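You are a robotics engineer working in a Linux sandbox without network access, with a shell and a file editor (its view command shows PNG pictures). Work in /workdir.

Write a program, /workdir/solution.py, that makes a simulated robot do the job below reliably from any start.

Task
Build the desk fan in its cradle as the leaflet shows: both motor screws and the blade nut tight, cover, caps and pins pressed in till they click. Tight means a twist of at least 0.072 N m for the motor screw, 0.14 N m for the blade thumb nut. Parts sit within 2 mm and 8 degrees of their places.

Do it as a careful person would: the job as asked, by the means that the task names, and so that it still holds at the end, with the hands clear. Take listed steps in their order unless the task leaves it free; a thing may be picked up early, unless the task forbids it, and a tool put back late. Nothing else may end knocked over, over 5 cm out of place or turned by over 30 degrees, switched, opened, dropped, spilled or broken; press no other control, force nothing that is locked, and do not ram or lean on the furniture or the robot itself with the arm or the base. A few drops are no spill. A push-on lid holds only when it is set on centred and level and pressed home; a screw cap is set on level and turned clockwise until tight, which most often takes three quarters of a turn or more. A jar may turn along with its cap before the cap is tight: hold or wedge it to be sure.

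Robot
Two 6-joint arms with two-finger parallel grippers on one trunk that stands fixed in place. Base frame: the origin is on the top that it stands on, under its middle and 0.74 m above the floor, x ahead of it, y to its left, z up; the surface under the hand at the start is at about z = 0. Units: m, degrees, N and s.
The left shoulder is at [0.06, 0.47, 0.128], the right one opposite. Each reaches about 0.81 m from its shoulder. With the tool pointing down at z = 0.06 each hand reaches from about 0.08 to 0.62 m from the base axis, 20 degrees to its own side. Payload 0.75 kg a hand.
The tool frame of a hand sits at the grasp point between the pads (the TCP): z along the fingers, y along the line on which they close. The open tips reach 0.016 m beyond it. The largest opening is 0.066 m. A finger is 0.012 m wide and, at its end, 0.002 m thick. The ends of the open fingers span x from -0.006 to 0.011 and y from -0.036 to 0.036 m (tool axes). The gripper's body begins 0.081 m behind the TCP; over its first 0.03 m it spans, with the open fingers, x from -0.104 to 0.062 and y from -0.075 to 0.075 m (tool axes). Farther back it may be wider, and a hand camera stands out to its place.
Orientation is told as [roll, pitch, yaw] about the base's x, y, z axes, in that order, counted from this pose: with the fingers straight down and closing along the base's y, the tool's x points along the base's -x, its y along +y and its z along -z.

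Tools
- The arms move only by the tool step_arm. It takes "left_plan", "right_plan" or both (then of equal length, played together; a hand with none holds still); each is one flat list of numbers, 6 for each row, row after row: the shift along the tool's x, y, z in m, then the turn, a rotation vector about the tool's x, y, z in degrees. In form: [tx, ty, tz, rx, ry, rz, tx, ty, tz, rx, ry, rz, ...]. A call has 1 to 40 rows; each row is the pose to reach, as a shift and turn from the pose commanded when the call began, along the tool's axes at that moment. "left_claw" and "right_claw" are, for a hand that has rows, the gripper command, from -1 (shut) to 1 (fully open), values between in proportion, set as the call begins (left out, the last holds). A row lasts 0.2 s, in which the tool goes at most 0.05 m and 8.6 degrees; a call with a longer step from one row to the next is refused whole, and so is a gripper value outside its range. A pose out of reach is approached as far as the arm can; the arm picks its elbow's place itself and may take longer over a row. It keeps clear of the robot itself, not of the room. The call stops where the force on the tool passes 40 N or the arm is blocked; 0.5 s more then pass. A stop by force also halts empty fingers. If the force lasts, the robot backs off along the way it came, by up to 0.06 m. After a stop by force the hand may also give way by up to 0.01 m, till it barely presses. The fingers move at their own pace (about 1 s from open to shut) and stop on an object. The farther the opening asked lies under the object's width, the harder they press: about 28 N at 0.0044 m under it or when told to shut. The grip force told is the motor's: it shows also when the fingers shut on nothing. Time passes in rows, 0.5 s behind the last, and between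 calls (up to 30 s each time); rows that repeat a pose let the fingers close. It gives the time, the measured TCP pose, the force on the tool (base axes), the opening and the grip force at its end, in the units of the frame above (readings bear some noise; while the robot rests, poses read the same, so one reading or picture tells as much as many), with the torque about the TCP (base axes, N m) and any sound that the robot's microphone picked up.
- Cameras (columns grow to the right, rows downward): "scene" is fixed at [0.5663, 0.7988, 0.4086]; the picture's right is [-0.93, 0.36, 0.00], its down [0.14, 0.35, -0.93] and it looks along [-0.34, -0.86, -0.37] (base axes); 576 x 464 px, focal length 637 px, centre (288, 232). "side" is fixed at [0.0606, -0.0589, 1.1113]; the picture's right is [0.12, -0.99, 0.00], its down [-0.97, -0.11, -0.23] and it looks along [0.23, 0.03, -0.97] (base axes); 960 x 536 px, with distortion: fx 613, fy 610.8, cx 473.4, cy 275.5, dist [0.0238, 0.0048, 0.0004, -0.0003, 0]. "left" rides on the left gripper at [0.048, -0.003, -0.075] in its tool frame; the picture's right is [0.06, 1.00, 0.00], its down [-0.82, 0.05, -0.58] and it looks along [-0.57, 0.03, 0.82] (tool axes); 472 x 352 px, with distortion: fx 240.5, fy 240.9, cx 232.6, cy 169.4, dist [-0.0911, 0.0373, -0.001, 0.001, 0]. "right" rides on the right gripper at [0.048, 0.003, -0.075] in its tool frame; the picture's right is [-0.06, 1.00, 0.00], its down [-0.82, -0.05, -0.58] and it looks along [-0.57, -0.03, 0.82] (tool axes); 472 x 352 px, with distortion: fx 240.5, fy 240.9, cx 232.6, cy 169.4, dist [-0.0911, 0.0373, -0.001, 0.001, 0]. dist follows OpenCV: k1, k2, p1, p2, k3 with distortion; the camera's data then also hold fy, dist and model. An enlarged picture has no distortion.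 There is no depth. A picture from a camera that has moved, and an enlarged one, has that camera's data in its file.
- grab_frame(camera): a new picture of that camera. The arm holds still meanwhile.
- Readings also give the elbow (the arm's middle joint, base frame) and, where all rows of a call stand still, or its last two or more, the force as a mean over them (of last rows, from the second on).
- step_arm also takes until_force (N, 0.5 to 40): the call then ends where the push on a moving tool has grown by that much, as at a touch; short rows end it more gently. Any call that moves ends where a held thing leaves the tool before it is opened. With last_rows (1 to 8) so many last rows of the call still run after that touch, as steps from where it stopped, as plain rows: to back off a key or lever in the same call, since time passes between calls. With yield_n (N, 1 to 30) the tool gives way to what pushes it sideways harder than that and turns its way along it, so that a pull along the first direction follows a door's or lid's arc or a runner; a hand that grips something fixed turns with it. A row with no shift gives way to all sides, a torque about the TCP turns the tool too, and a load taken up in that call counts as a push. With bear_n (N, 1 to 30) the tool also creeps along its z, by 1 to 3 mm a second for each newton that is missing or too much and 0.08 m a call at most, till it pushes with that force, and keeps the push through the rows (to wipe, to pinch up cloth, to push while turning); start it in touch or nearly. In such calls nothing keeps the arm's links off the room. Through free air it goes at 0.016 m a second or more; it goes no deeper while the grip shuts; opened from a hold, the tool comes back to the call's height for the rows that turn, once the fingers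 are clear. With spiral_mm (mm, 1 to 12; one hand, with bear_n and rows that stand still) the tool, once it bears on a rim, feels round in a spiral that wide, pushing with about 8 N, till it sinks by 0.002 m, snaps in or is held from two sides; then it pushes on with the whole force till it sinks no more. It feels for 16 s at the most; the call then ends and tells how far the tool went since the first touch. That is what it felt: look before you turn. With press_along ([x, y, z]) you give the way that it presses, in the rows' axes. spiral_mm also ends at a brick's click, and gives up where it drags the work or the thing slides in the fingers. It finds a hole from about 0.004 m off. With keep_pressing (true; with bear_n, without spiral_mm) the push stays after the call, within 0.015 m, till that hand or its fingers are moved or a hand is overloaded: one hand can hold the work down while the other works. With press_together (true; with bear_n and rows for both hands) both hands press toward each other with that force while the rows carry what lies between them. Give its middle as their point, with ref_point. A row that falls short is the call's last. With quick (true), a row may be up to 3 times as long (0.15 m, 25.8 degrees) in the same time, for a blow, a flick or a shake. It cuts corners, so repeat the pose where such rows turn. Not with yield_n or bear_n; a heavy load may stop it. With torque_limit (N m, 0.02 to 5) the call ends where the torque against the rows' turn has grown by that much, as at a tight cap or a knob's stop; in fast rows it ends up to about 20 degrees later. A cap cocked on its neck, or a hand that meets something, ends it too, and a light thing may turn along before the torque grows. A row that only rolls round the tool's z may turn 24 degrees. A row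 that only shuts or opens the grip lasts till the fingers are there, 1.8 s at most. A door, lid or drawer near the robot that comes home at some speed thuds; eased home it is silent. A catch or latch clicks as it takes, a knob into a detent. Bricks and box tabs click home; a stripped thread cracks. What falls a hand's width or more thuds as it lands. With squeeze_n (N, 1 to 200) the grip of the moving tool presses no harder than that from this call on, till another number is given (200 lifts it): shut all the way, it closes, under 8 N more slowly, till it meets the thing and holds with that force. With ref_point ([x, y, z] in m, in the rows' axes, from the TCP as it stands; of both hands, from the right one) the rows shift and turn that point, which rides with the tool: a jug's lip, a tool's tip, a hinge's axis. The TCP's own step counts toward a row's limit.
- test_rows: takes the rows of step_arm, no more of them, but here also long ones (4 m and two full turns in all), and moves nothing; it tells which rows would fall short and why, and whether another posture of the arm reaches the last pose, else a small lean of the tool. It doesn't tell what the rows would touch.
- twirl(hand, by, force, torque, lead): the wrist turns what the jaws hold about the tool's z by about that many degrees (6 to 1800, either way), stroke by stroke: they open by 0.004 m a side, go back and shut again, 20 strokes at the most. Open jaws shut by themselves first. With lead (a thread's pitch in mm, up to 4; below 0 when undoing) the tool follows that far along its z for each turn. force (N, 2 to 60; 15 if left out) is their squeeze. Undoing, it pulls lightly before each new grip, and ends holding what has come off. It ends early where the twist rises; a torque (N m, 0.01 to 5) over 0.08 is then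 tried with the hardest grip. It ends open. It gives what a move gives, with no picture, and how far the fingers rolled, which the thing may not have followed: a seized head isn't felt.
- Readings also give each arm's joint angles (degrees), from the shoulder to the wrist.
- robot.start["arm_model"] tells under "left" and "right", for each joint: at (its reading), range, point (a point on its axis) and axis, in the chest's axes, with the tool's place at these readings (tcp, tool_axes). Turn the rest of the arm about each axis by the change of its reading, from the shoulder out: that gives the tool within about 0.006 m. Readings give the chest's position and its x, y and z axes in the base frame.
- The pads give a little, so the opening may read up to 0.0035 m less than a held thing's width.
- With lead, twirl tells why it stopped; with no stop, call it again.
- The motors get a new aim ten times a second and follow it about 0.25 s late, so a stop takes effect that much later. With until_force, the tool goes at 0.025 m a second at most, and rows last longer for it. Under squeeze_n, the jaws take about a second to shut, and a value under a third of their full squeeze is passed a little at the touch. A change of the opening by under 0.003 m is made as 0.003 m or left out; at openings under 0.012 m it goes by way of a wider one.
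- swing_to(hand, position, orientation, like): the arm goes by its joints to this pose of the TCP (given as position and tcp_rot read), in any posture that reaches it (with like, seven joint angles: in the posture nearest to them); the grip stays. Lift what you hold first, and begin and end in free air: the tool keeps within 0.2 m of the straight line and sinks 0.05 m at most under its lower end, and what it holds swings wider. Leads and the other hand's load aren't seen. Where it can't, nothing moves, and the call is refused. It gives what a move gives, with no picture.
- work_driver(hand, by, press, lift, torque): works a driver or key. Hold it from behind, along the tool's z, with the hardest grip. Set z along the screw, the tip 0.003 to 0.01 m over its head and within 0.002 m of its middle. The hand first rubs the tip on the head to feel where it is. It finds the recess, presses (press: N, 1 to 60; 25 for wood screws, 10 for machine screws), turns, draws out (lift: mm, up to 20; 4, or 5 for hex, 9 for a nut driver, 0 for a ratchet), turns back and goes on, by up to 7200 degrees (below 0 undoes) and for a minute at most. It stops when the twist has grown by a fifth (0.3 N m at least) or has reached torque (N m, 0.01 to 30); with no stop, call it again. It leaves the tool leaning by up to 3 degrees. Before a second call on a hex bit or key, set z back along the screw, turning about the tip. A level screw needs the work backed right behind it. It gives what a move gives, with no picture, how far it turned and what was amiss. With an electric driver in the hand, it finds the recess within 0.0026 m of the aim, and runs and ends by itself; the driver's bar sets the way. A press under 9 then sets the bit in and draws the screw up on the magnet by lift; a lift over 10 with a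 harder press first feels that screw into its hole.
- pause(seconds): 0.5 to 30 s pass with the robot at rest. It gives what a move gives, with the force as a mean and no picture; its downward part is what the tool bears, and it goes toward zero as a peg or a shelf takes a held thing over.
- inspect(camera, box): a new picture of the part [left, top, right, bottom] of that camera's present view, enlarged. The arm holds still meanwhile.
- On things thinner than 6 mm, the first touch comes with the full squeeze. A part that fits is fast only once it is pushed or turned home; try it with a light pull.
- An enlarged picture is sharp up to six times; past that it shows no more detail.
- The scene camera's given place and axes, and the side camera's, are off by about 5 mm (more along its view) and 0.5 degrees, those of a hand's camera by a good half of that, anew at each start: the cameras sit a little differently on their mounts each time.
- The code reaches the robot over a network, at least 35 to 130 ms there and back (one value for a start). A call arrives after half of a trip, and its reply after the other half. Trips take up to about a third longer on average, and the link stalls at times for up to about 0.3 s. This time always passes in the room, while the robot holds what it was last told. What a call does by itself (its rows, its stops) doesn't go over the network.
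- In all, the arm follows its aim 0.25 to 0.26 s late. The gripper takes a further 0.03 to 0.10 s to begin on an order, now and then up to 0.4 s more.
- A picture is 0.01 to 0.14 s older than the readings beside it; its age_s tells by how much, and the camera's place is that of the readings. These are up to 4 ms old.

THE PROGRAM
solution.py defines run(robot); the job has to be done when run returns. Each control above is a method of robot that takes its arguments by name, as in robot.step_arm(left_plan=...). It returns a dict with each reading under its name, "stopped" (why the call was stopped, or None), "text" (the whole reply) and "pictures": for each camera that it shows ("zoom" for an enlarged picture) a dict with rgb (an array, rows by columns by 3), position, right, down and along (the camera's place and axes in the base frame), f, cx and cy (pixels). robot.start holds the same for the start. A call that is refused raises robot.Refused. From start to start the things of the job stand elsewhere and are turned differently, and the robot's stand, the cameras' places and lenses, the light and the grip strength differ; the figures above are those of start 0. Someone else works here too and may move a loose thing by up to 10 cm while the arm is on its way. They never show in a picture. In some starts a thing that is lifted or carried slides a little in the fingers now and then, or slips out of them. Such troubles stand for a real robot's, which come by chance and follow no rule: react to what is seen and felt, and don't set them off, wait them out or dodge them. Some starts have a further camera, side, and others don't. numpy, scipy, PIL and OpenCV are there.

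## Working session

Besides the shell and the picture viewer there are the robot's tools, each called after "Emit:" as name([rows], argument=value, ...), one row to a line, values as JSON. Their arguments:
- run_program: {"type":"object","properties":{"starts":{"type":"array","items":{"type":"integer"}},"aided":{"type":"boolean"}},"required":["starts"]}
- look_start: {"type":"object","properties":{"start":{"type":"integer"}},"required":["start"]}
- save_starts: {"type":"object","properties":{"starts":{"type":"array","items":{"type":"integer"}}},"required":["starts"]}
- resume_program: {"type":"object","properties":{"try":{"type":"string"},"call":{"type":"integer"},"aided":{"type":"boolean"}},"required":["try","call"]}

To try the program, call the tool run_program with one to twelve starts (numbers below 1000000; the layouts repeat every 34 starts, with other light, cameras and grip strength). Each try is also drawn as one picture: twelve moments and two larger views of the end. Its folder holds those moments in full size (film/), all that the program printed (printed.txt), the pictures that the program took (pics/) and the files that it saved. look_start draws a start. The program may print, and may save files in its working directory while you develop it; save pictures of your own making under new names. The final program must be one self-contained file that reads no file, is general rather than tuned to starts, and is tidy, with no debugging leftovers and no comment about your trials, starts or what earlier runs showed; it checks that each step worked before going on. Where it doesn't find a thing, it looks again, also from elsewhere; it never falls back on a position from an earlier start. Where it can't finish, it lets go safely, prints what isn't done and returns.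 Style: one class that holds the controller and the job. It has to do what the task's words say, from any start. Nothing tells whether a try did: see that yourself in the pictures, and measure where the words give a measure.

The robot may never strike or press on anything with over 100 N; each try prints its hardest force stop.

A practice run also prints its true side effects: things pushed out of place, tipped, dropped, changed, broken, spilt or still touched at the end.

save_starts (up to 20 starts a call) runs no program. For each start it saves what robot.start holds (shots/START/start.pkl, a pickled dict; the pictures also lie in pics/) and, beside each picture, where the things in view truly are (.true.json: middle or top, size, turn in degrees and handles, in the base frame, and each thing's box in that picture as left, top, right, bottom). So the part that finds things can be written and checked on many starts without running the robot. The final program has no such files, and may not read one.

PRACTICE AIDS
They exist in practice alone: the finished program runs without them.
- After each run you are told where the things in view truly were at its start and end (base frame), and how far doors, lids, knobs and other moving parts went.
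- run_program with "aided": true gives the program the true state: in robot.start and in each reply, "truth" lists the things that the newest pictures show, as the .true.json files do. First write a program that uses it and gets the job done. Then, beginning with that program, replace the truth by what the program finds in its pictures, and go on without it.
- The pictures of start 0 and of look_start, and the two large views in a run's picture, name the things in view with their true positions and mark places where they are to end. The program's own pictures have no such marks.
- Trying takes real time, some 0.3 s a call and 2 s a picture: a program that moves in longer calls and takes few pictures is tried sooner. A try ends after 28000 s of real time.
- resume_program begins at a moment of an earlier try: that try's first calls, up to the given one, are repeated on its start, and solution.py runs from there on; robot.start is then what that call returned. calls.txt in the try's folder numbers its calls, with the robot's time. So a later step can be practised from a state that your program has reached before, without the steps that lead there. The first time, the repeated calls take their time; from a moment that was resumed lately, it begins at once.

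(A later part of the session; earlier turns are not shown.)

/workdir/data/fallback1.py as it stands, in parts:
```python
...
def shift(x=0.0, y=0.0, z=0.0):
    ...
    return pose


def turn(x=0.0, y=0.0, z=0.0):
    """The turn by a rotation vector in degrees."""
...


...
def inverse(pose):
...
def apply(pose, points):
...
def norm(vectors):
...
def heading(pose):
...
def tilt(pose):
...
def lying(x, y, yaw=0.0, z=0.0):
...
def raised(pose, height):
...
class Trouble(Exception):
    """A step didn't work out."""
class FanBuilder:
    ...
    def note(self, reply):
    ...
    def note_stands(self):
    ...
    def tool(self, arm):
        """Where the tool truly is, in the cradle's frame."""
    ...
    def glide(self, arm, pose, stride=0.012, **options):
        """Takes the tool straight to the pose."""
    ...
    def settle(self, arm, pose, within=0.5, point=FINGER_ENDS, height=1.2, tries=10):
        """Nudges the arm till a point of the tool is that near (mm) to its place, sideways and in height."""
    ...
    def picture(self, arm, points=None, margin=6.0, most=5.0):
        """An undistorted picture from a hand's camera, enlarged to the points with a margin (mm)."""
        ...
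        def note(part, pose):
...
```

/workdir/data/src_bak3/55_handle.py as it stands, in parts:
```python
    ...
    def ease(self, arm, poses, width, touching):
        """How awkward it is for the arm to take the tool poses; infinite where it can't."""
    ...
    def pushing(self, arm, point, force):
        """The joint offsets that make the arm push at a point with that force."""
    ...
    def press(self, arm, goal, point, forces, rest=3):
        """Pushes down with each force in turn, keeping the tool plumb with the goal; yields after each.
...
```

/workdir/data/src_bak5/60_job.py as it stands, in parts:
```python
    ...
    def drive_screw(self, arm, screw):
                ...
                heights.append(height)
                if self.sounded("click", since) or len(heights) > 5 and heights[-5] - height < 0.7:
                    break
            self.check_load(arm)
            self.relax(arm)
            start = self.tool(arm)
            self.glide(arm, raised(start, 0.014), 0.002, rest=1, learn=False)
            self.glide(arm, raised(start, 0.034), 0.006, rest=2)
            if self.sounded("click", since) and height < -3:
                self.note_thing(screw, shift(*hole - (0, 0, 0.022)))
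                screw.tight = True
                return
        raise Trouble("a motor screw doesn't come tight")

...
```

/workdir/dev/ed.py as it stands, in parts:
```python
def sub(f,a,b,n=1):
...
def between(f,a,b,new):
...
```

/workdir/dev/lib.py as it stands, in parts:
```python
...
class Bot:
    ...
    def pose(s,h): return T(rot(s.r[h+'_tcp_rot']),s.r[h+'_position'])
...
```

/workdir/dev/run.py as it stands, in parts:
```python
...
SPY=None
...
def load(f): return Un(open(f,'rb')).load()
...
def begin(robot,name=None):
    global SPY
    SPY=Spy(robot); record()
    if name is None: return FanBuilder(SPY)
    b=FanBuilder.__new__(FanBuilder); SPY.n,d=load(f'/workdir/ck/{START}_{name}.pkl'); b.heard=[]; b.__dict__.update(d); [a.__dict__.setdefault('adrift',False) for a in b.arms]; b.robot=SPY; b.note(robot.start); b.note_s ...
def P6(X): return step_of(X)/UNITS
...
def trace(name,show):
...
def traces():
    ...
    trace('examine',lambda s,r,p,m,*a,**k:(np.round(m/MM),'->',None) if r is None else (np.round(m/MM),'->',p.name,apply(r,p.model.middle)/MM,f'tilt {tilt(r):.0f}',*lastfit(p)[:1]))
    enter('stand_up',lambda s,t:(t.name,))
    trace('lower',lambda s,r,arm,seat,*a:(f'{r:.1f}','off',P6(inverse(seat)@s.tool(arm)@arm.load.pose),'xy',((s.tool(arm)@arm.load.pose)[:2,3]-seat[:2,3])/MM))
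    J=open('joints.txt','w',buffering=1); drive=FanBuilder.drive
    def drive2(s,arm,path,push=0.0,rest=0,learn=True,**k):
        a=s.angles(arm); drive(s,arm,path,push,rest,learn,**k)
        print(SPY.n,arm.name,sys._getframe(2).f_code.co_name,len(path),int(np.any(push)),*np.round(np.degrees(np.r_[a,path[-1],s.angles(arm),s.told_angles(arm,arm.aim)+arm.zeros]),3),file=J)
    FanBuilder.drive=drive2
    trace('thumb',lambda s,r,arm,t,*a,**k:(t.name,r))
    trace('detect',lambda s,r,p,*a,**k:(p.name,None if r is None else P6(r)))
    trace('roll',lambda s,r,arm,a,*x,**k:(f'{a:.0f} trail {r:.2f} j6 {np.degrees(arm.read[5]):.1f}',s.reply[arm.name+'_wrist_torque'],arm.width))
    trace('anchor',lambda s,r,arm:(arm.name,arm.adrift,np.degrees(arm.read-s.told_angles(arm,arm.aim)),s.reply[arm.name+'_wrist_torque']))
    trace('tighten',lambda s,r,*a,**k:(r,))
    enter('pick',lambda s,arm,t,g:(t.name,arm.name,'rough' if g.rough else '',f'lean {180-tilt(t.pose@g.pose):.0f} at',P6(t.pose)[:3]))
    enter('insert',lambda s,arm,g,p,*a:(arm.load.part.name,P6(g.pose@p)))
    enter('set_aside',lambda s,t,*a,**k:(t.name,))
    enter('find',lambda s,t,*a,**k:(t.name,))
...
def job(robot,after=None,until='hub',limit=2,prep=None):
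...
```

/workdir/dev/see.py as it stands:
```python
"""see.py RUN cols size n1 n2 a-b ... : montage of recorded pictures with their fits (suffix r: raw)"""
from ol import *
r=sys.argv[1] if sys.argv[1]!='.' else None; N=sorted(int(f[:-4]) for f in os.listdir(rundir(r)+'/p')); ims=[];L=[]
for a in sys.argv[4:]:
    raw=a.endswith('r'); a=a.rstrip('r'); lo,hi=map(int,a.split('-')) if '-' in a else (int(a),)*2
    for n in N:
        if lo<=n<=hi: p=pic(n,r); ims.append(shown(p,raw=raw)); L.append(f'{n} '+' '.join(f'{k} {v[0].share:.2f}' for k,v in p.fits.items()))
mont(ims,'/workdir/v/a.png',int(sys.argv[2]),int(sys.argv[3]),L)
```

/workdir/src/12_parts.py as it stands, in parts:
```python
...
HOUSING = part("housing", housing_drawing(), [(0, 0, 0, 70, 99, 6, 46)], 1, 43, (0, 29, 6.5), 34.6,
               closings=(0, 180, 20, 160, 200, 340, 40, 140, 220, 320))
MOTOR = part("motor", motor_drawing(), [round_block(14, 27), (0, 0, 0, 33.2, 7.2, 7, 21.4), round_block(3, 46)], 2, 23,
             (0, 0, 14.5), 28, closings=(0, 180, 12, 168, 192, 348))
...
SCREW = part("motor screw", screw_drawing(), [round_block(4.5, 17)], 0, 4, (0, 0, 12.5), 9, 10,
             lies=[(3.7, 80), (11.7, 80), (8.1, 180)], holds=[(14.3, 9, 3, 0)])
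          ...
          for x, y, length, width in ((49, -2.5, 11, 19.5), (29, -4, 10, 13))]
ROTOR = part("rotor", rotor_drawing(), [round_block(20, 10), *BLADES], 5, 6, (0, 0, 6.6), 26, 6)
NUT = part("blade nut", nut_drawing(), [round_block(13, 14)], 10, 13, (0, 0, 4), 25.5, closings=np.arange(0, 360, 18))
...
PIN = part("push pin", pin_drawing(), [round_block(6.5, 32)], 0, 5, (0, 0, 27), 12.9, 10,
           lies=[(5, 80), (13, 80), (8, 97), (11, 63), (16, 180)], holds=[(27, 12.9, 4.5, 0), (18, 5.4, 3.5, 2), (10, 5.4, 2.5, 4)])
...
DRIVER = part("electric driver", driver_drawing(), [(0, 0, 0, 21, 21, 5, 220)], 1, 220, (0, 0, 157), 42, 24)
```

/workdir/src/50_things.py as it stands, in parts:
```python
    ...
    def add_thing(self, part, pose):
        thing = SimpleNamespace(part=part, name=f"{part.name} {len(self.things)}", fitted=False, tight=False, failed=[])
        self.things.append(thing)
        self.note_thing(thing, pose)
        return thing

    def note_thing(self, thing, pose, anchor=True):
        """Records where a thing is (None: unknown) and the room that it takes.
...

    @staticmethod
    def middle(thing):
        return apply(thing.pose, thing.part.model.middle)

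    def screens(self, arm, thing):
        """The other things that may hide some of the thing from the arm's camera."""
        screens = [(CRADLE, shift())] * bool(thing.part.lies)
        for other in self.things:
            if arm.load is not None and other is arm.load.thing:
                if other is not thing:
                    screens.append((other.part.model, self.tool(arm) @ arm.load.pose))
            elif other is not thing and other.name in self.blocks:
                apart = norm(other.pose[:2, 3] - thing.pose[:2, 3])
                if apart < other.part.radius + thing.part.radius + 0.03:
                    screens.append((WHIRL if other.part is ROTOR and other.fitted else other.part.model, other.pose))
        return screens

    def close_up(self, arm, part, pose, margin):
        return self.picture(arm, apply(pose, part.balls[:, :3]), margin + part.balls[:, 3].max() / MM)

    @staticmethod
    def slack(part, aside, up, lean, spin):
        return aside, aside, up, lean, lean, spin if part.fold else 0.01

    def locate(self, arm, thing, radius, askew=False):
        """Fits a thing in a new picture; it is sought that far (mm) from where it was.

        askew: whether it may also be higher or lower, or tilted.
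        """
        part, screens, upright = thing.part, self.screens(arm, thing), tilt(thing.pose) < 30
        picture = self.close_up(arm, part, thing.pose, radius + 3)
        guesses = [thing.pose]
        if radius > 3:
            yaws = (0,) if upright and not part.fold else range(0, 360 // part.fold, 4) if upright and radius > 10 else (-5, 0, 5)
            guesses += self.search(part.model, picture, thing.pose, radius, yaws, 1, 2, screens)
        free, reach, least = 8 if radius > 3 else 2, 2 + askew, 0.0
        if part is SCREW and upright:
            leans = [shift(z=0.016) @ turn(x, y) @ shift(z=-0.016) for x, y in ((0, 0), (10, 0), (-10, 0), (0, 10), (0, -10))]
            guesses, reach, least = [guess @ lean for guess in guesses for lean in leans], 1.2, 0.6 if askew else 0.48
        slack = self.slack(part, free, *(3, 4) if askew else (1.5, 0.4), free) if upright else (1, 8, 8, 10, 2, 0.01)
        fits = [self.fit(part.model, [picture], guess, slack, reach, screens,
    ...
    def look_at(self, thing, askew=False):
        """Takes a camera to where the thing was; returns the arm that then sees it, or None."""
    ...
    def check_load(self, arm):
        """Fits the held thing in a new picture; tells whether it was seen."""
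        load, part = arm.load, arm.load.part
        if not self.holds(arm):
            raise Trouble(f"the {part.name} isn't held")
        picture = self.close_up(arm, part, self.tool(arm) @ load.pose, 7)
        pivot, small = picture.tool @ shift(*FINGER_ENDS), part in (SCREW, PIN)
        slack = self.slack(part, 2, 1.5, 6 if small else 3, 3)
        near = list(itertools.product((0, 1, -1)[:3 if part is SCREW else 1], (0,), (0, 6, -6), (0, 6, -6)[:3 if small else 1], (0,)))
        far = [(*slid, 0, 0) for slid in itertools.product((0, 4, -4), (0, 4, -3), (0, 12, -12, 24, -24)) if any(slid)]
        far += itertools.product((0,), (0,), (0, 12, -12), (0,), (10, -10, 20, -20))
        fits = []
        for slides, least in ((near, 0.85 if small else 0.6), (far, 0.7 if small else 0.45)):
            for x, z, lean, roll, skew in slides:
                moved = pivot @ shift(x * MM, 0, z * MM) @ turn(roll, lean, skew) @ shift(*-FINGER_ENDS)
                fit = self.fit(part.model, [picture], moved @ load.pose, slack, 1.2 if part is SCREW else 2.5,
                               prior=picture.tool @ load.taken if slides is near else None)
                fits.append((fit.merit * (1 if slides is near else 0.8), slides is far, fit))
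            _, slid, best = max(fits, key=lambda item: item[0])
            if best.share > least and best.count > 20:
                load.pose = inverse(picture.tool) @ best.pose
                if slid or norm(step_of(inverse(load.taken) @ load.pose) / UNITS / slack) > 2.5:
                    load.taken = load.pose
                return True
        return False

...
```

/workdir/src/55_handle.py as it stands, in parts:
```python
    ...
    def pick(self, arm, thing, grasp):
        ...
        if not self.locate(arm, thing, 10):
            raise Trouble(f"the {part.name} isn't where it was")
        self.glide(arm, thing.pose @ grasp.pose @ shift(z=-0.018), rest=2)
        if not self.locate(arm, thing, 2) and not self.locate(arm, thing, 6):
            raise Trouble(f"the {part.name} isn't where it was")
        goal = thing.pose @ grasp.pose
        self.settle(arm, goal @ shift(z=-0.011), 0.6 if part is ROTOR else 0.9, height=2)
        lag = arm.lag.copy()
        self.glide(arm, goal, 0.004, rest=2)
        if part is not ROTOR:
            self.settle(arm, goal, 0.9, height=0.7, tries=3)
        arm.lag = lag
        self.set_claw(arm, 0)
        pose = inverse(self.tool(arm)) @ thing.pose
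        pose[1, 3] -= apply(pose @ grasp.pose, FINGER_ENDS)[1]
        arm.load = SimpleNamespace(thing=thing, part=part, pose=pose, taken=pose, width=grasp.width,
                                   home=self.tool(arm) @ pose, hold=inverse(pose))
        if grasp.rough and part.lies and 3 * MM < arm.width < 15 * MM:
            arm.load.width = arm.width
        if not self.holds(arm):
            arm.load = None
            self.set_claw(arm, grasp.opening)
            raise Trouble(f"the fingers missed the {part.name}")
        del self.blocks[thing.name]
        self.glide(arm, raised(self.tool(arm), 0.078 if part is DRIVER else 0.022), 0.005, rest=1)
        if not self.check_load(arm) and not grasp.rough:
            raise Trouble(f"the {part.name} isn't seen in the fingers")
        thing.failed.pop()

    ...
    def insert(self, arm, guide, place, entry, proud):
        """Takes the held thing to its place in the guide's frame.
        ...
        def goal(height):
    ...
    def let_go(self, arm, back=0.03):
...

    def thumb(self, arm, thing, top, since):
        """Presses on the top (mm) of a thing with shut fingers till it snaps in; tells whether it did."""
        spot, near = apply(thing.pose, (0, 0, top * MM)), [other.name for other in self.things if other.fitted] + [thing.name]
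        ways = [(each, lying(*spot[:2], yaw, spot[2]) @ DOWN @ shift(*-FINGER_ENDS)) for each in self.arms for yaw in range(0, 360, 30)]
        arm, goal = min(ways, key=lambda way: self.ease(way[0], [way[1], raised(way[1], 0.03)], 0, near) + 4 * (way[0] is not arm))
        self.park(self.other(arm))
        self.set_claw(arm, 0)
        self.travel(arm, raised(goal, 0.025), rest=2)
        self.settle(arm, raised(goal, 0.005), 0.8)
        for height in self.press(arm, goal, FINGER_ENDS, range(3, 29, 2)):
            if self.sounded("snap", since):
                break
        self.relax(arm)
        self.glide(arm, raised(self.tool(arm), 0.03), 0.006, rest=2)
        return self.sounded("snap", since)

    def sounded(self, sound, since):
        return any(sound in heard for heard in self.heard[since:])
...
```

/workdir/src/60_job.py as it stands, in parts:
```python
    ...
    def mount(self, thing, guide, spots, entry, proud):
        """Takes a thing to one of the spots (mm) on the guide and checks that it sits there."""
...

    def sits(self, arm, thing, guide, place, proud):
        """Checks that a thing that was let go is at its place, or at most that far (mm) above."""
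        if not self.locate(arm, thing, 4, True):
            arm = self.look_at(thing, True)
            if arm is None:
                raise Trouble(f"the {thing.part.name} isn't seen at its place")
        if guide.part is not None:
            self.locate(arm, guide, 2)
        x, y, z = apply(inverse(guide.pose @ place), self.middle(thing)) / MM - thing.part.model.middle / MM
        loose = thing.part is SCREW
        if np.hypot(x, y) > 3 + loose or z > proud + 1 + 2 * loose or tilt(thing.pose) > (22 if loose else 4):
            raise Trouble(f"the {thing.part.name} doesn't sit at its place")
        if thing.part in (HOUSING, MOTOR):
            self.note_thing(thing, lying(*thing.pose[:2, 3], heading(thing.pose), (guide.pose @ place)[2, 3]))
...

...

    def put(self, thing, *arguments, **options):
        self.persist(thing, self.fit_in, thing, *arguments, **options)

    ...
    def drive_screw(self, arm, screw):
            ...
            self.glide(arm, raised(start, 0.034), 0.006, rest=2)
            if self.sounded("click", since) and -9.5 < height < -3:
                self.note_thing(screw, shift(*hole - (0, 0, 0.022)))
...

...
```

```bash
cd /workdir; cp -r src data/src_bak8; cat dev/ed.py; cat dev/py; cat dev/ol.py; tail -30 ck/index.txt
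```

```text
def sub(f,a,b,n=1):
    f='/workdir/'+f if not f.startswith('/') else f
    s=open(f).read(); assert s.count(a)>=1,(f,a); assert n==0 or s.count(a)==n,(f,a,s.count(a)); open(f,'w').write(s.replace(a,b))
def between(f,a,b,new):
    f='/workdir/'+f; s=open(f).read(); i=s.index(a); j=s.index(b,i+1) if b else len(s); open(f,'w').write(s[:i]+new+s[j:])
#!/bin/bash
# runs python from stdin inside dev with ol imported
cd /workdir/dev; (echo "from ol import *"; cat) > /workdir/dev/_t.py; python3 /workdir/dev/_t.py "$@"
"""offline helpers for the world-frame code"""
import sys; sys.path.insert(0,'/workdir/dev')
import run
from run import *
from mont import mont
from scipy.spatial import cKDTree
import inspect as _i
B=FanBuilder.__new__(FanBuilder)
def ck(name):
    b=FanBuilder.__new__(FanBuilder); b.__dict__.update(pickle.load(open(f'/workdir/ck/{name}.pkl','rb'))[1]); return b
def defaults(fn): return {k:v.default for k,v in _i.signature(fn).parameters.items()}
def overlay(p,items,scale=1,gain=1.0,crop=None,screens=(),rad=14):
    im=cv2.resize(np.clip(p.image*gain,0,255).astype(np.uint8)[:,:,::-1],None,fx=scale,fy=scale,interpolation=cv2.INTER_CUBIC).copy(); al=[]
    for m,X in items:
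        P,D,W=B.edges(m,X,p,screens)
        if not len(P): continue
        u,n,s=B.outline(p,X,P,D); o,c=B.match(p,u,n,W,np.maximum(0.7e-3*s,1.5)); al.append(u)
        for a,oo,cc,ss in zip(u,o,c,s):
            ok=cc>2.5 and abs(oo)<3*np.hypot(.25,.08e-3*ss)
            cv2.circle(im,tuple(np.round(((a+.5)*scale-.5)*16).astype(int)),rad,(255,0,255) if ok else (0,0,255) if cc>2.5 else (0,255,255),-1,cv2.LINE_AA,4)
    if crop is not None and al:
        u=np.vstack(al)*scale; lo=np.maximum(u.min(0)-crop,0).astype(int); hi=(u.max(0)+crop).astype(int); im=im[lo[1]:hi[1],lo[0]:hi[0]]
    return im.copy()
def rgb(p,gain=1): return np.clip(p.image*gain,0,255).astype(np.uint8)[:,:,::-1].copy()
def refine(fn,par,free,views,reach=(1.5,1.0,0.7,0.5,0.5),slack=(30,30,30,8,8,8),sig=2.0):
    """views: list of [pictures, pose]; fits the parameters named in free together with the poses"""
    par=dict(par); p0=np.array([par[k] for k in free],float)
    for rc in reach:
        m=fn(**par); ms=[fn(**dict(par,**{k:par[k]+1e-3})) for k in free]
        H=np.eye(len(free))/sig**2; g=(p0-[par[k] for k in free])/sig**2
        for v in views:
            r=B.fit(m,v[0],v[1],slack,rc); v[1]=r.pose; v[2:]=[r]
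            A=[];b=[];w=[]
            for p in v[0]:
                P,D,W=B.edges(m,v[1],p)
                if not len(P): continue
                u,n,s=B.outline(p,v[1],P,D); o,c=B.match(p,u,n,W,np.maximum(rc*1e-3*s,1.5))
                cols=[]
                for m2 in ms:
                    P2,_,_=B.edges(m2,v[1],p); d,i=cKDTree(P2).query(P)
                    u2=B.project(p,apply(v[1],P2[i]))[0]; cols.append(np.where(d<2e-5,((u2-u)*n).sum(1)/s*1e6,0))
                for k in range(6):
                    e=np.zeros(6); e[k]=1e-6; u2=B.project(p,apply(v[1]@motion(e),P))[0]; cols.append(((u2-u)*n).sum(1)/s*1e6)
                A.append(np.array(cols).T); b.append(o/s*1e3); nz=np.hypot(.25/s*1e3,.08)
                w.append(np.clip((c-1)/4,0,1)*np.clip(1-(o/s*1e3/np.maximum(rc,4*nz))**2,0,1)**2/(3*nz)**2)
            if not A: continue
            A=np.vstack(A);b=np.concatenate(b);w=np.concatenate(w); N=A.T@(A*w[:,None]); r=A.T@(w*b); k=len(free)
            N[k:,k:]+=np.diag(1/(np.array(slack)*np.r_[1,1,1,[17.45]*3])**2)
            S=N[:k,k:]@np.linalg.inv(N[k:,k:]); H+=N[:k,:k]-S@N[k:,:k]; g=g+r[:k]-S@r[k:]
        d=np.linalg.solve(H,g)
        for k,x in zip(free,d): par[k]+=float(x)
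    sd=np.sqrt(np.diag(np.linalg.inv(H)))
    print(', '.join(f'{k}={par[k]:.2f}({s:.2f})' for k,s in zip(free,sd)),'| share',[round(float(v[2].share),2) for v in views])
    return par
def unpack(p): p.image=p.image.astype(np.float32); return p
def closeups(name,starts=(0,5)):
    return [(t,unpack(p)) for S in starts for t,p in pickle.load(open(f'/workdir/data/close{S}.pkl','rb')) if name in t['name']]
def survey(S): return [unpack(p) for p in pickle.load(open(f'/workdir/data/sv{S}.pkl','rb'))]
def rect(p,X,z,xr,yr,s=0.15,grid=10,gain=1.0):
    xs=np.arange(xr[0],xr[1],s); ys=np.arange(yr[1],yr[0],-s)
    G=np.stack(np.meshgrid(xs,ys),-1); P=np.concatenate([G,np.full(G.shape[:2]+(1,),z)],-1)/1000
    u=B.project(p,apply(X,P))[0].astype(np.float32)
    im=np.clip(cv2.remap(p.image,u,None,cv2.INTER_CUBIC)[:,:,::-1]*gain,0,255).astype(np.uint8).copy(); o=im.copy()
    if grid:
        for x in np.arange(np.ceil(xr[0]/grid)*grid,xr[1],grid):
            i=int(round((x-xr[0])/s)); cv2.line(o,(i,0),(i,len(ys)),(0,0,255),1); [cv2.putText(m,'%g'%x,(i+2,len(ys)-4),0,0.4,(0,255,255)) for m in(im,o)]
        for y in np.arange(np.ceil(yr[0]/grid)*grid,yr[1],grid):
            i=int(round((yr[1]-y)/s)); cv2.line(o,(0,i),(len(xs),i),(0,0,255),1); [cv2.putText(m,'%g'%y,(2,i-2),0,0.4,(0,255,255)) for m in(im,o)]
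    return cv2.addWeighted(im,0.75,o,0.25,0)
def ray(p,u):
    C=inverse(p.view); return C[:3,3],unit(C[:3,:3]@np.r_[(np.array(u)-p.centre)/p.f,1])
def tri(*obs):
    A=np.zeros((3,3)); b=np.zeros(3)
    for p,u in obs:
        o,d=ray(p,u); M=np.eye(3)-np.outer(d,d); A+=M; b+=M@o
    return np.linalg.solve(A,b)
def bp(p,u,z):
    o,d=ray(p,u); return o+d*(z-o[2])/d[2]
def ck(name):
    b=FanBuilder.__new__(FanBuilder); b.__dict__.update(load(f'/workdir/ck/{name}.pkl')[1]); return b
def rundir(r=None): return f'/workdir/runs/{r}' if r and os.path.isdir(f'/workdir/runs/{r}') else sorted(glob.glob(f'/workdir/runs/{r or ""}*'))[-1]
def pic(n,r=None):
    p=load(f'{rundir(r)}/p/{int(n):04d}.pkl'); p.image=cv2.imdecode(p.image,1).astype(np.float32); return p
def shown(p,gain=1.2,raw=False):
    im=rgb(p,gain)
    if not raw:
        for n,(r,sc,g) in p.fits.items():
            o=overlay(p,[(MODELS[n],r.pose)],gain=gain,screens=sc,rad=28); m=(o!=rgb(p,gain)).any(2); im[m]=o[m]
    return im
def world(S):
    """an offline builder on a saved start, with the things from the truth"""
    from truths import truth
    st=pickle.load(open(f'/workdir/shots/{S}/start.pkl','rb')); b=FanBuilder(SimpleNamespace(start=st)); off=truth(S)[1]
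    for a in b.arms:
        a.errors[:2]=-off[:2]-(-.293,.02); a.base,a.zeros,a.mount=b.geometry(a,a.errors); a.read=PARKED*(a.side,1,1,1,1,1)
    b.note_stands(); run.START=S; things_from_truth(b); return b
KEYS=dict(housing=HOUSING,eared=MOTOR,rotor=ROTOR,nut=NUT,pack=BATTERY,board=BOARD,cover=COVER,wheel=WHEEL,guard=GUARD,pin=PIN,hub=HUB)
def true_at(S,P):
    from truths import truth
    k=next(k for k,p in KEYS.items() if p is P); return [t for t in truth(S)[0] if k in t['name']]
DATA=(0,5,7,10,12,18,21,1,6,9)
def mosaic(P,z,xr=(-330,420),yr=(-600,600),cell=2.0):
    xs=np.arange(xr[1],xr[0],-cell); ys=np.arange(yr[1],yr[0],-cell)
    G=np.stack(np.meshgrid(xs,ys,indexing='ij'),-1); Q=np.concatenate([G,np.full(G.shape[:2]+(1,),z)],-1)*MM
    out=np.zeros(G.shape[:2]+(3,),np.uint8); best=np.zeros(G.shape[:2])
    for p in P:
        u,d=B.project(p,Q); h,w=p.image.shape[:2]; C=inverse(p.view)[:3,3]
        ok=(u[...,0]>1)&(u[...,1]>1)&(u[...,0]<w-2)&(u[...,1]<h-2)&(d>.02)
        ok[ok]=~B.behind_fingers(p,Q[ok]); v=ok*unit(C-Q)[...,2]
        im=cv2.remap(cv2.GaussianBlur(p.image,(0,0),max(.3,cell*MM*p.f/C[2]*.35)),u.astype(np.float32),None,cv2.INTER_LINEAR); m=v>best; out[m]=np.clip(im[m][:,::-1],0,255); best[m]=v[m]
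    return out,lambda x,y:(int(round((yr[1]-y)/cell)),int(round((xr[1]-x)/cell)))
def draw_blocks(im,px,blocks,col=(0,0,255)):
    for x,y,yaw,a,b_,r,top in blocks:
        Q=apply(lying(x,y,yaw),np.c_[oblong(-a,a,-b_,b_,r),np.zeros(76)]); cv2.polylines(im,[np.array([px(*q[:2]) for q in Q],np.int32)],True,col,1)
def surveyed(S):
    b=world(S); b.things=b.things[:1]; b.blocks={k:v for k,v in b.blocks.items() if not k[-1].isdigit() or 'driver' in k}; P=survey(S)
    Q=[p for p in P if inverse(p.view)[0,3]>0.02 and abs(inverse(p.view)[1,3])<.33]; b.note_leaflet(Q); return b,P
def staged(S):
    """offline builder with the leaflet and the pins as they were seen"""
    b=world(S); P=survey(S); b.note_leaflet([p for p in P if inverse(p.view)[0,3]>0.02 and abs(inverse(p.view)[1,3])<.33])
    f=f'/workdir/data/pinposes{S}.pkl'
    if not os.path.exists(f):
        if os.path.exists(f'/workdir/data/pins{S}.pkl'): X=[(t['w'],B.pin_seen([unpack(p) for p in ps[:2]],t['w'],9)) for t,ps in pickle.load(open(f'/workdir/data/pins{S}.pkl','rb'))]
        else: X=[(t['w'],B.pin_fits(b.views_of(t['w'],P)[0],t['w'],4,[(t['w'][2]/MM,t['tilt'])])[0].pose) for t in true_at(S,PIN)]
        pickle.dump([x if x is None else shift(*w-apply(x,(0,0,.016)))@x for w,x in X],open(f,'wb'))
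    for t,X in zip([t for t in b.things if t.part is PIN],pickle.load(open(f,'rb'))):
        if X is not None: b.note_thing(t,X)
    return b
def why(b,t,grasps=None,n=2):
    rows=[]
    for a in b.arms:
        for k,g in enumerate(grasps or b.grasps(t)):
            T=t.pose@g; Q=[posture(a.base,X) for X in (T,T@shift(z=-.05),raised(T,.025))]
            if any(q is None for q in Q): continue
            w=t.part.width+t.part.spare; body,fing=(x.min()/MM for x in b.clearance(a,Q,w,None,[t.name],True))
            rows.append((min(body-8,fing+.5),body,fing,a,Q,w,k,180-tilt(T)))
    out=[]
    for m,body,fing,a,Q,w,k,tl in sorted(rows,key=lambda r:-r[0])[:n]:
        c,r=b.balls(a,Q,w,None); nb=len(BODY); names=[x for x in b.blocks if x!=t.name]
        G=np.array([(b.gaps(c,blocks=b.blocks[x])-r).min(0) for x in names])
        out.append(f'{a.name[0]}{k} lean {tl:.0f} body {body:.0f} {names[G[:,1:nb].min(1).argmin()]} fing {fing:.1f} {names[G[:,nb:].min(1).argmin()]}')
    return f'{len(rows)} reach; '+' | '.join(out)
def panoramas(r,lo,hi):
    """the panoramas among the recorded pictures"""
    N=sorted(int(f[:-4]) for f in os.listdir(rundir(r)+'/p')); N=[n for n in N if lo<=n<=hi]; out=[]; i=0
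    while i+3<len(N):
        if N[i+3]-N[i]==3:
            tiles=[pic(n,r) for n in N[i:i+4]]; b=FanBuilder.__new__(FanBuilder); b.snap=lambda *a:tiles.pop(0)
            out.append(b.panorama(SimpleNamespace(size=np.ones(2)))); out[-1].fits={}; i+=4
        else: i+=1
    return out
def survey_of(r):
    """builder after the survey (without pins) and the survey's pictures"""
    import re
    S=int(r.split('start')[1]); L=open(rundir(r)+'/log.txt').read()
    lo=int(re.search(r'\[(\d+) .*===== finding the parts',L)[1]); hi=int(re.search(r'\[(\d+) .*detect housing',L)[1])
    b=ck(f'{S}_survey'); b.seen=[t.pose for t in b.all_of(PIN)]
    for t in b.all_of(PIN): b.note_thing(t,None)
    return b,panoramas(r,lo+1,hi)
SVY=(0,1,2,3,4,6,7,10,12,18,21,23)
def svy(S,pictures=True):
    d,P,ch,org,pins=load(f'/workdir/data/svy{S}.pkl'); b=FanBuilder.__new__(FanBuilder); b.__dict__.update(d)
    return b,[unpack(p) for p in P] if pictures else None,ch.astype(np.float32),org,pins
def why(b,t,rough=True,n=4,grasps=None):
    rows=[]
    for a in b.arms:
        for k,g in enumerate(grasps or b.grasps(t,rough)):
            T=t.pose@g.pose; Q=[posture(a.base,X) for X in (T,T@shift(z=-.05),raised(T,.025))]
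            if any(q is None for q in Q): continue
            body,fing=(x.min()/MM for x in b.clearance(a,Q,g.opening,None,[t.name],True))
            rows.append((min(body-8,fing+1.5),body,fing,a,Q,g.opening,k,180-tilt(T)))
    out=[]
    for m,body,fing,a,Q,w,k,tl in sorted(rows,key=lambda r:-r[0])[:n]:
        c,r=b.balls(a,Q,w,None); nb=len(BODY); names=[x for x in b.blocks if x!=t.name]
        G=np.array([(b.gaps(c,blocks=b.blocks[x])-r).min(0) for x in names])
        out.append(f'{a.name[0]}{k} lean {tl:.0f} body {body:.0f} {names[G[:,1:nb].min(1).argmin()]} {G[:,1:nb].min()/MM:.0f} fing {fing:.1f} {names[G[:,nb:].min(1).argmin()]}')
    return f'{len(rows)} reach; '+' | '.join(out)
15 rotor 069_start15 573
13 screws 069_start13 528
9 nut 069_start9 621
14 nut 069_start14 648
13 tight 069_start13 604
15 nut 069_start15 688
14 battery 069_start14 702
13 rotor 069_start13 648
15 battery 069_start15 757
14 board 069_start14 744
15 board 069_start15 791
14 cover 069_start14 791
15 cover 069_start15 830
14 wheel 069_start14 834
15 wheel 069_start15 865
13 nut 069_start13 761
14 guard 069_start14 864
15 guard 069_start15 904
16 tight 069_start16 921
16 rotor 069_start16 958
15 pins 069_start15 1103
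15 hub 069_start15 1146
16 nut 069_start16 1088
16 battery 069_start16 1116
16 board 069_start16 1151
16 cover 069_start16 1203
16 wheel 069_start16 1240
16 guard 069_start16 1276
16 pins 069_start16 1461
16 hub 069_start16 1498
```

```bash
cd /workdir/dev; python3 - <<'E'
from ed import *
# E rotor
sub('src/12_parts.py','5, 6, (0, 0, 6.6), 26, 6)','5, 6, (0, 0, 6), 26, 6)')
sub('src/55_handle.py','''        self.glide(arm, goal, 0.004, rest=2)
        if part is not ROTOR:
            self.settle(arm, goal, 0.9, height=0.7, tries=3)
''','''        self.glide(arm, goal, 0.004, rest=2, push=self.pushing(arm, goal[:3, 3], 2 * (part is ROTOR)))
        if part is not ROTOR:
            self.settle(arm, goal, 0.9, height=0.7, tries=3)
''')
sub('src/55_handle.py','''        del self.blocks[thing.name]
        self.glide(arm, raised(self.tool(arm), 0.078''','''        del self.blocks[thing.name]
        thing.since, thing.stuck = len(self.heard), False
        self.glide(arm, raised(self.tool(arm), 0.078''')
sub('src/50_things.py','''name=f"{part.name} {len(self.things)}", fitted=False, tight=False, failed=[])''',
'''name=f"{part.name} {len(self.things)}", fitted=False, tight=False, stuck=False,
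                                since=0, failed=[])''')
# F thumb
sub('src/55_handle.py','def thumb(self, arm, thing, top, since):','def thumb(self, thing, top):')
sub('src/55_handle.py','''        arm, goal = min(ways, key=lambda way: self.ease(way[0], [way[1], raised(way[1], 0.03)], 0, near) + 4 * (way[0] is not arm))
''','''        arm, goal = min(ways, key=lambda way: self.ease(way[0], [way[1], raised(way[1], 0.03)], 0, near)
                        + 4 * (norm(self.tool(way[0])[:3, 3] - spot) > 0.15))
''')
sub('src/55_handle.py','''        for height in self.press(arm, goal, FINGER_ENDS, range(3, 29, 2)):
            if self.sounded("snap", since):
                break
''','''        beyond = 0
        for _ in self.press(arm, goal, FINGER_ENDS, range(3, 29, 2)):
            beyond += self.sounded("snap", thing.since)
            if beyond > 2:
                break
''')
sub('src/55_handle.py','''        return self.sounded("snap", since)

''','''        return self.sounded("snap", thing.since)

''')
sub('src/55_handle.py','''with shut fingers till it snaps in; tells''','''with shut fingers till it snaps in, and a little harder; tells''')
# G driver
sub('src/50_things.py','''        picture = self.close_up(arm, part, self.tool(arm) @ load.pose, 7)
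        pivot,''','''        picture = self.close_up(arm, part, self.tool(arm) @ load.pose, 7)
        details = [self.picture(arm, apply(picture.tool @ load.pose, [(0, 0, 0), (0, 0, 0.06)]), 10, 6)] if part is DRIVER else []
        pivot,''')
sub('src/50_things.py','''fit = self.fit(part.model, [picture], moved @ load.pose,''','''fit = self.fit(part.model, [picture, *details], moved @ load.pose,''')
sub('src/60_job.py','''and -9.5 < height < -3:''','''and height < -3:''')
# A
between('src/60_job.py','    def sits(self','    def put(self','''    @staticmethod
    def place_of(thing, guide, spots, proud):
        """The place on the guide at which the thing sits, or at most that far (mm) above; None if there is none."""
        part, there, loose = thing.part, inverse(guide.pose) @ thing.pose, thing.part in (SCREW, PIN)
        pitch = 360 / part.fold if part.fold in (1, 2, 4) else 1
        for spot in spots:
            place = shift(*np.array(spot) * MM) @ turn(z=round(heading(there) / pitch) * pitch)
            x, y, z = (apply(inverse(place) @ there, part.model.middle) - part.model.middle) / MM
            if np.hypot(x, y) < 3 + loose and z < proud + 1 + 2 * loose and tilt(there) < (22 if loose else 4) \\
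                    and abs(heading(inverse(place) @ there)) < 5:
                return place
        return None

    def look_again(self, arm, thing, guide):
        """Looks at a thing that was let go, and at its guide."""
        if not self.locate(arm, thing, 4, True):
            arm = self.look_at(thing, True)
            if arm is None:
                raise Trouble(f"the {thing.part.name} isn't seen at its place")
        if guide.part is not None:
            self.locate(arm, guide, 2)

    def fit_in(self, thing, guide, spots, entry, proud, top=None, deeper=0.0):
        """Puts a thing in its place. With a top (mm), it is then pressed there till it snaps in, that much deeper."""
        place = None if thing.stuck else self.place_of(thing, guide, spots, proud)
        if place is None:
            arm, place = self.mount(thing, guide, spots, entry, proud)
            self.let_go(arm)
            if top is None:
                self.look_again(arm, thing, guide)
                if self.place_of(thing, guide, spots, proud) is None:
                    raise Trouble(f"the {thing.part.name} doesn't sit at its place")
        seat = guide.pose @ place
        if top is not None:
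            self.note_thing(thing, seat)
            thing.stuck = not self.sounded("snap", thing.since) and not self.thumb(thing, top)
            if thing.stuck:
                raise Trouble(f"the {thing.part.name} doesn't snap in")
        if thing.part in (HOUSING, MOTOR):
            seat = lying(*thing.pose[:2, 3], heading(thing.pose), seat[2, 3])
        thing.fitted = True
        self.note_thing(thing, thing.pose if thing.part is SCREW else raised(seat, -deeper * MM))

''')
sub('dev/run.py',"[a.__dict__.setdefault('adrift',False) for a in b.arms];","[a.__dict__.setdefault('adrift',False) for a in b.arms]; [t.__dict__.update({'stuck':False,'since':0,**t.__dict__}) for t in b.things];")
sub('dev/run.py',"trace('thumb',lambda s,r,arm,t,*a,**k:(t.name,r))","trace('thumb',lambda s,r,t,*a,**k:(t.name,r))")
E
cat > /workdir/solution.py <<'E'
import sys; sys.path.insert(0,'/workdir/dev'); from run import *; import run as R
@guarded
def run(robot):
    job(robot, after='screws', until='nut', limit=2)
E
grep -E "^16 screws|^11 housing" /workdir/ck/index.txt
```

```text
16 screws 069_start16 353
11 housing 069_start11 415
```

Emit:
resume_program(try="069_start16", call=353, aided=true)

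```text
start 16: the program ran to its end; ended at 586 s after 19 calls; force stops 0; side effects: none; picture: runs/071_start16/film.png
truly, at the start (base frame, m): desk fan housing middle [0.249, 0.259, 0.024], turned 58.0 degrees; eared motor middle [0.435, 0.217, 0.023], turned -147.0 degrees; fan rotor middle [0.454, -0.389, 0.005], turned -134.0 degrees; battery pack middle [0.429, 0.315, 0.009], turned -43.0 degrees; speed board middle [0.625, -0.28, 0.014], turned 35.0 degrees; front guard middle [0.325, -0.208, 0.014], turned 1.0 degrees; motor screw middle [0.45, 0.105, 0.03], turned 0.0 degrees; motor screw middle [0.45, 0.065, 0.03], turned 0.0 degrees; push pin middle [0.456, -0.309, 0.005], turned 157.0 degrees; push pin middle [0.179, 0.027, 0.005], turned 23.0 degrees; push pin middle [0.277, 0.007, 0.013], turned -142.0 degrees; push pin middle [0.266, 0.13, 0.005], turned 66.0 degrees; blade thumb nut middle [0.545, 0.316, 0.007], turned 74.0 degrees; battery cover middle [0.238, -0.493, 0.01], turned -40.0 degrees; speed wheel cap middle [0.164, -0.203, 0.007], turned 10.0 degrees; hub cap middle [0.426, -0.516, 0.005], turned -51.0 degrees
truly, at the end (base frame, m): desk fan housing middle [0.317, 0.006, 0.032], turned 0.0 degrees; eared motor middle [0.316, 0.035, 0.034], turned 180.0 degrees; fan rotor middle [0.454, -0.389, 0.005], turned -134.0 degrees; battery pack middle [0.429, 0.315, 0.009], turned -43.0 degrees; speed board middle [0.625, -0.28, 0.014], turned 35.0 degrees; front guard middle [0.325, -0.208, 0.014], turned 1.0 degrees; motor screw middle [0.343, 0.035, 0.032], turned 0.0 degrees; motor screw middle [0.291, 0.035, 0.032], turned 159.0 degrees; push pin middle [0.456, -0.309, 0.005], turned 157.0 degrees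; push pin middle [0.179, 0.027, 0.005], turned 23.0 degrees; push pin middle [0.179, -0.054, 0.005], turned -92.0 degrees; push pin middle [0.266, 0.13, 0.005], turned 66.0 degrees; blade thumb nut middle [0.545, 0.316, 0.007], turned 74.0 degrees; battery cover middle [0.238, -0.493, 0.01], turned -40.0 degrees; speed wheel cap middle [0.164, -0.203, 0.007], turned 10.0 degrees; hub cap middle [0.426, -0.516, 0.005], turned -51.0 degrees
568 s: the electric driver isn't where it was
577 s: the electric driver isn't where it was
586 s: the electric driver isn't where it was
ABORT
071_start16 last ck []
```

```bash
cd /workdir/dev; cat ../runs/071_start16/log.txt | cut -c1-200; ls ../runs/071_start16/p; python3 see.py 071_start16 2 600 350-375
```

```text
[353 563s 0r] ===== tightening the motor screws
[353 563s 0r] >> pick electric driver 0 left  lean 14 at [ -4.5 424.    6. ]
[356 568s 2r] locate electric driver 0 False share 0.21 ex 0.17 n 48 moved [-0.27 -0.91 -2.27  0.16 -0.1  -0.  ]
[356 568s 2r] TROUBLE the electric driver isn't where it was
[356 568s 2r] >> recover
[360 574s 3r] >> pick electric driver 0 left  lean 14 at [ -4.5 424.    6. ]
[364 577s 4r] locate electric driver 0 False share 0.14 ex 0.11 n 32 moved [-3.91  0.06 -0.45 -0.07 -0.13  1.23]
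[364 577s 4r] TROUBLE the electric driver isn't where it was
[364 577s 4r] >> recover
[368 582s 5r] >> pick electric driver 0 left  lean 14 at [ -4.5 424.    6. ]
[372 586s 7r] locate electric driver 0 False share 0.06 ex 0.05 n 13 moved [-3.75 -1.32 -0.22 -0.04 -0.03 -2.26]
[372 586s 7r] TROUBLE the electric driver isn't where it was
0356.pkl
0364.pkl
0372.pkl
```

View /workdir/v/a.png

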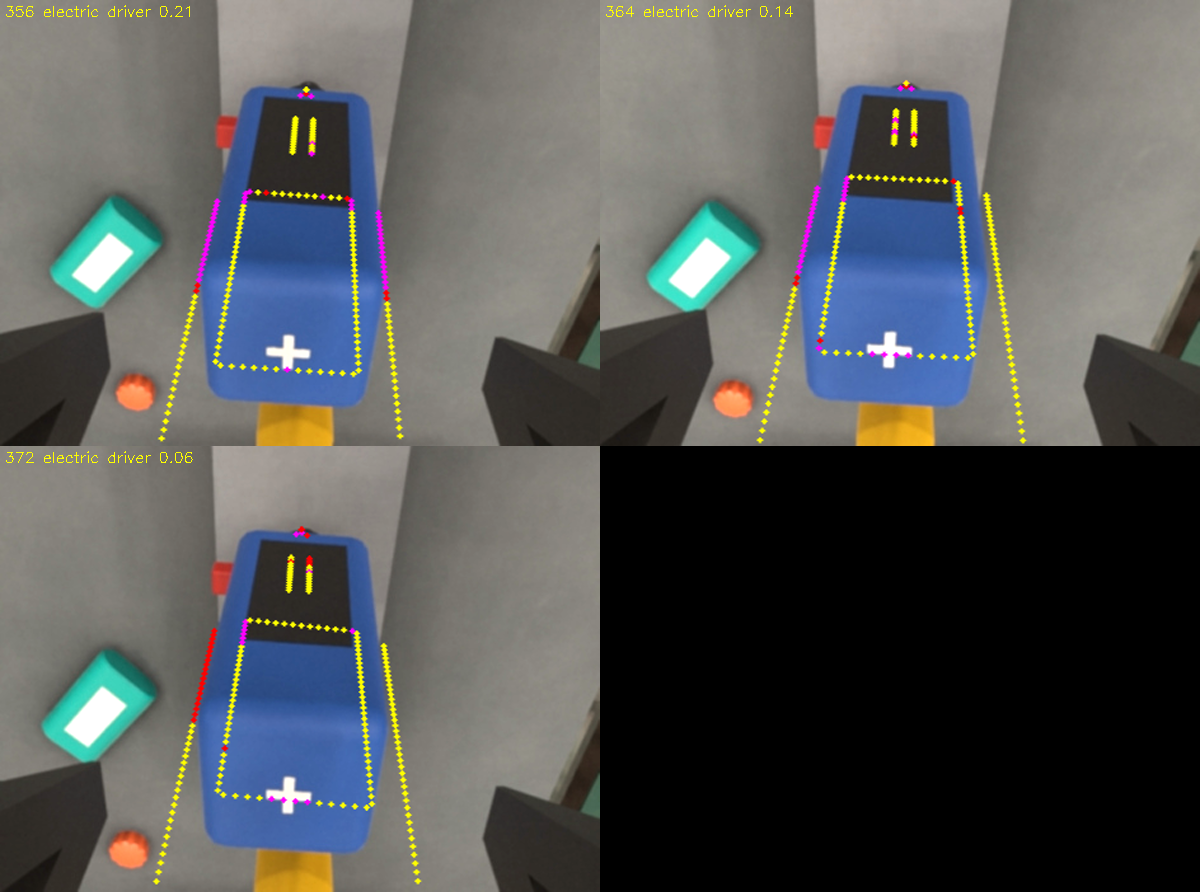

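```bash
cd /workdir/dev; grep -n "driver" ../runs/069_start16/log.txt | head -8 | cut -c1-200; diff <(grep -A12 "def driver_drawing" ../data/src_bak7/10_models.py ../data/src_bak7/12_parts.py | cut -d- -f2- | cut -c1-220) <(grep -A12 "def driver_drawing" ../src/1[02]*.py | cut -d- -f2-| cut -c1-220); grep -h "^DRIVER" ../data/src_bak7/*.py; python3 see.py 069_start16 2 600 355-358r
```

```text
96:[353 563s 371r] >> pick electric driver 0 left  lean 14 at [ -4.5 424.    6. ]
97:[356 568s 373r] locate electric driver 0 True share 0.79 ex 0.39 n 201 moved [-0.04  0.43 -0.72  0.42  0.42 -0.3 ]
98:[358 571s 374r] locate electric driver 0 True share 0.73 ex 0.44 n 185 moved [-0.28  0.    0.08 -0.01  0.04  0.1 ]
101:[363 580s 377r] check_load electric driver w 0.0416 share 0.67 ex 0.50 n 169 moved [ 1.79  0.33 -1.54 -0.02 -0.44  2.04]
103:[371 602s 388r] check_load electric driver w 0.0416 share 0.63 ex 0.49 n 161 moved [ 1.85  0.35 -1.57 -0.01 -0.48  2.03]
107:[389 622s 402r] check_load electric driver w 0.0416 share 0.61 ex 0.50 n 154 moved [ 4.22 -0.03 -1.64 -0.17 -1.39  2.04]
108:[394 632s 410r] check_load electric driver w 0.0416 share 0.61 ex 0.48 n 155 moved [-0.65  0.45  0.18  0.14  0.25  0.39]
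112:[409 651s 426r] check_load electric driver w 0.0416 share 0.56 ex 0.47 n 143 moved [ 1.43 -0.02  0.41 -0.03 -0.53 -0.01]
1c1
< ../data/src_bak7/12_parts.py:def driver_drawing():
---
> ../src/12_parts.py:def driver_drawing():
3,7c3,7
<     cross = np.vstack(round_about([(5.2, -1.3), (5.2, 1.3), (1.3, 1.3)], 4))
<     pad = [(-21.2, y, z) for y, z in ((12.8, 126.3), (12.8, 189.8), (-12.8, 189.8), (-12.8, 126.3), (12.8, 126.3))]
<     tubes = [post(5.5, 120, 214, BLUE, 15.5 * a, 15.5 * b) for a, b in CORNERS]
<     tubes += [post(3.3, 26, 60, DARK), post(3, 13, 24, DARK), ((0, 0, 0), (0, 0, 8), 0.8, 2.4, DARK)]
<     return drawing(2, [(219, None, oblong(-20.5, 20.5, -20.5, 20.5, 5.5))], tubes, [rim(LIGHT, 220, cross), (BLUE, *pad)], 116)
---
>     cross = np.vstack(round_about([(5, -1.2), (5, 1.2), (1.2, 1.2)], 4))
>     pad = [(-20.3, y, z) for y, z in ((13, 126.1), (13, 190.3), (-13, 190.3), (-13, 126.1), (13, 126.1))]
>     tubes = [post(5.9, 123, 210, BLUE, 14.6 * a, 14.8 * b) for a, b in CORNERS] + [post(3.3, 28, 58, ANY)]
>     lines = [rim(LIGHT, 220.8, cross), (BLUE, *pad), (ANY, *np.c_[disc(3.2)[24:49], [13.3] * 25]), (ANY, (0, 0, 0), (0, 0, 0.1))]
>     return drawing(2, [(216, None, oblong(-19.8, 19.8, -20.2, 20.2, 5.5))], tubes, lines, 116)
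DRIVER = part("electric driver", driver_drawing(), [(0, 0, 0, 21, 21, 5, 220)], 1, 220, (0, 0, 157), 42, 24)
```

View /workdir/v/a.png

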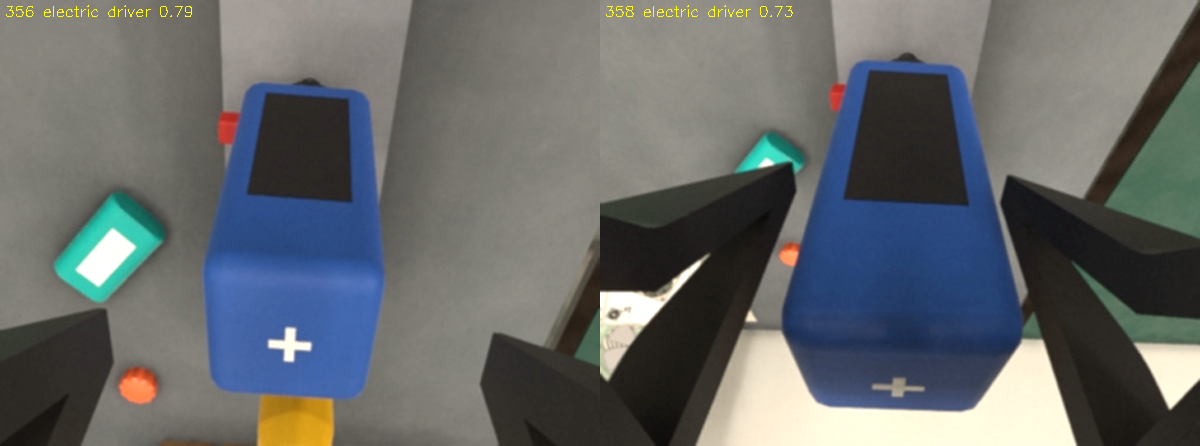

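```bash
cd /workdir/dev; python3 - <<'E'
from ed import *
sub('dev/run.py',"b.robot=SPY; b.note(robot.start); b.note_stands(); return b","b.robot=SPY; b.note(robot.start); b.note_stands(); b.things and b.note_thing(b.things[0],b.things[0].pose); return b")
E
```

```text
(no output)
```

Emit:
resume_program(try="069_start16", call=353, aided=true)

```text
start 16: the program ran to its end; ended at 944 s after 274 calls; force stops 0; side effects: none; picture: runs/072_start16/film.png
truly, at the start (base frame, m): desk fan housing middle [0.249, 0.259, 0.024], turned 58.0 degrees; eared motor middle [0.435, 0.217, 0.023], turned -147.0 degrees; fan rotor middle [0.454, -0.389, 0.005], turned -134.0 degrees; battery pack middle [0.429, 0.315, 0.009], turned -43.0 degrees; speed board middle [0.625, -0.28, 0.014], turned 35.0 degrees; front guard middle [0.325, -0.208, 0.014], turned 1.0 degrees; motor screw middle [0.45, 0.105, 0.03], turned 0.0 degrees; motor screw middle [0.45, 0.065, 0.03], turned 0.0 degrees; push pin middle [0.456, -0.309, 0.005], turned 157.0 degrees; push pin middle [0.179, 0.027, 0.005], turned 23.0 degrees; push pin middle [0.277, 0.007, 0.013], turned -142.0 degrees; push pin middle [0.266, 0.13, 0.005], turned 66.0 degrees; blade thumb nut middle [0.545, 0.316, 0.007], turned 74.0 degrees; battery cover middle [0.238, -0.493, 0.01], turned -40.0 degrees; speed wheel cap middle [0.164, -0.203, 0.007], turned 10.0 degrees; hub cap middle [0.426, -0.516, 0.005], turned -51.0 degrees
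truly, at the end (base frame, m): desk fan housing middle [0.317, 0.005, 0.032], turned 0.0 degrees; eared motor middle [0.317, 0.033, 0.034], turned 179.0 degrees; fan rotor middle [0.317, 0.032, 0.043], turned 98.0 degrees; battery pack middle [0.429, 0.315, 0.009], turned -43.0 degrees; speed board middle [0.625, -0.28, 0.014], turned 35.0 degrees; front guard middle [0.325, -0.208, 0.014], turned 1.0 degrees; motor screw middle [0.343, 0.034, 0.028], turned -141.0 degrees; motor screw middle [0.291, 0.034, 0.028], turned 31.0 degrees; push pin middle [0.456, -0.309, 0.005], turned 157.0 degrees; push pin middle [0.179, 0.027, 0.005], turned 23.0 degrees; push pin middle [0.179, -0.054, 0.005], turned -92.0 degrees; push pin middle [0.266, 0.13, 0.005], turned 66.0 degrees; blade thumb nut middle [0.317, 0.033, 0.055], turned 144.0 degrees; battery cover middle [0.238, -0.493, 0.01], turned -40.0 degrees; speed wheel cap middle [0.164, -0.203, 0.007], turned 10.0 degrees; hub cap middle [0.426, -0.516, 0.005], turned -51.0 degrees
774 s: the blade nut isn't where it was
072_start16 last ck ['nut:627']
```

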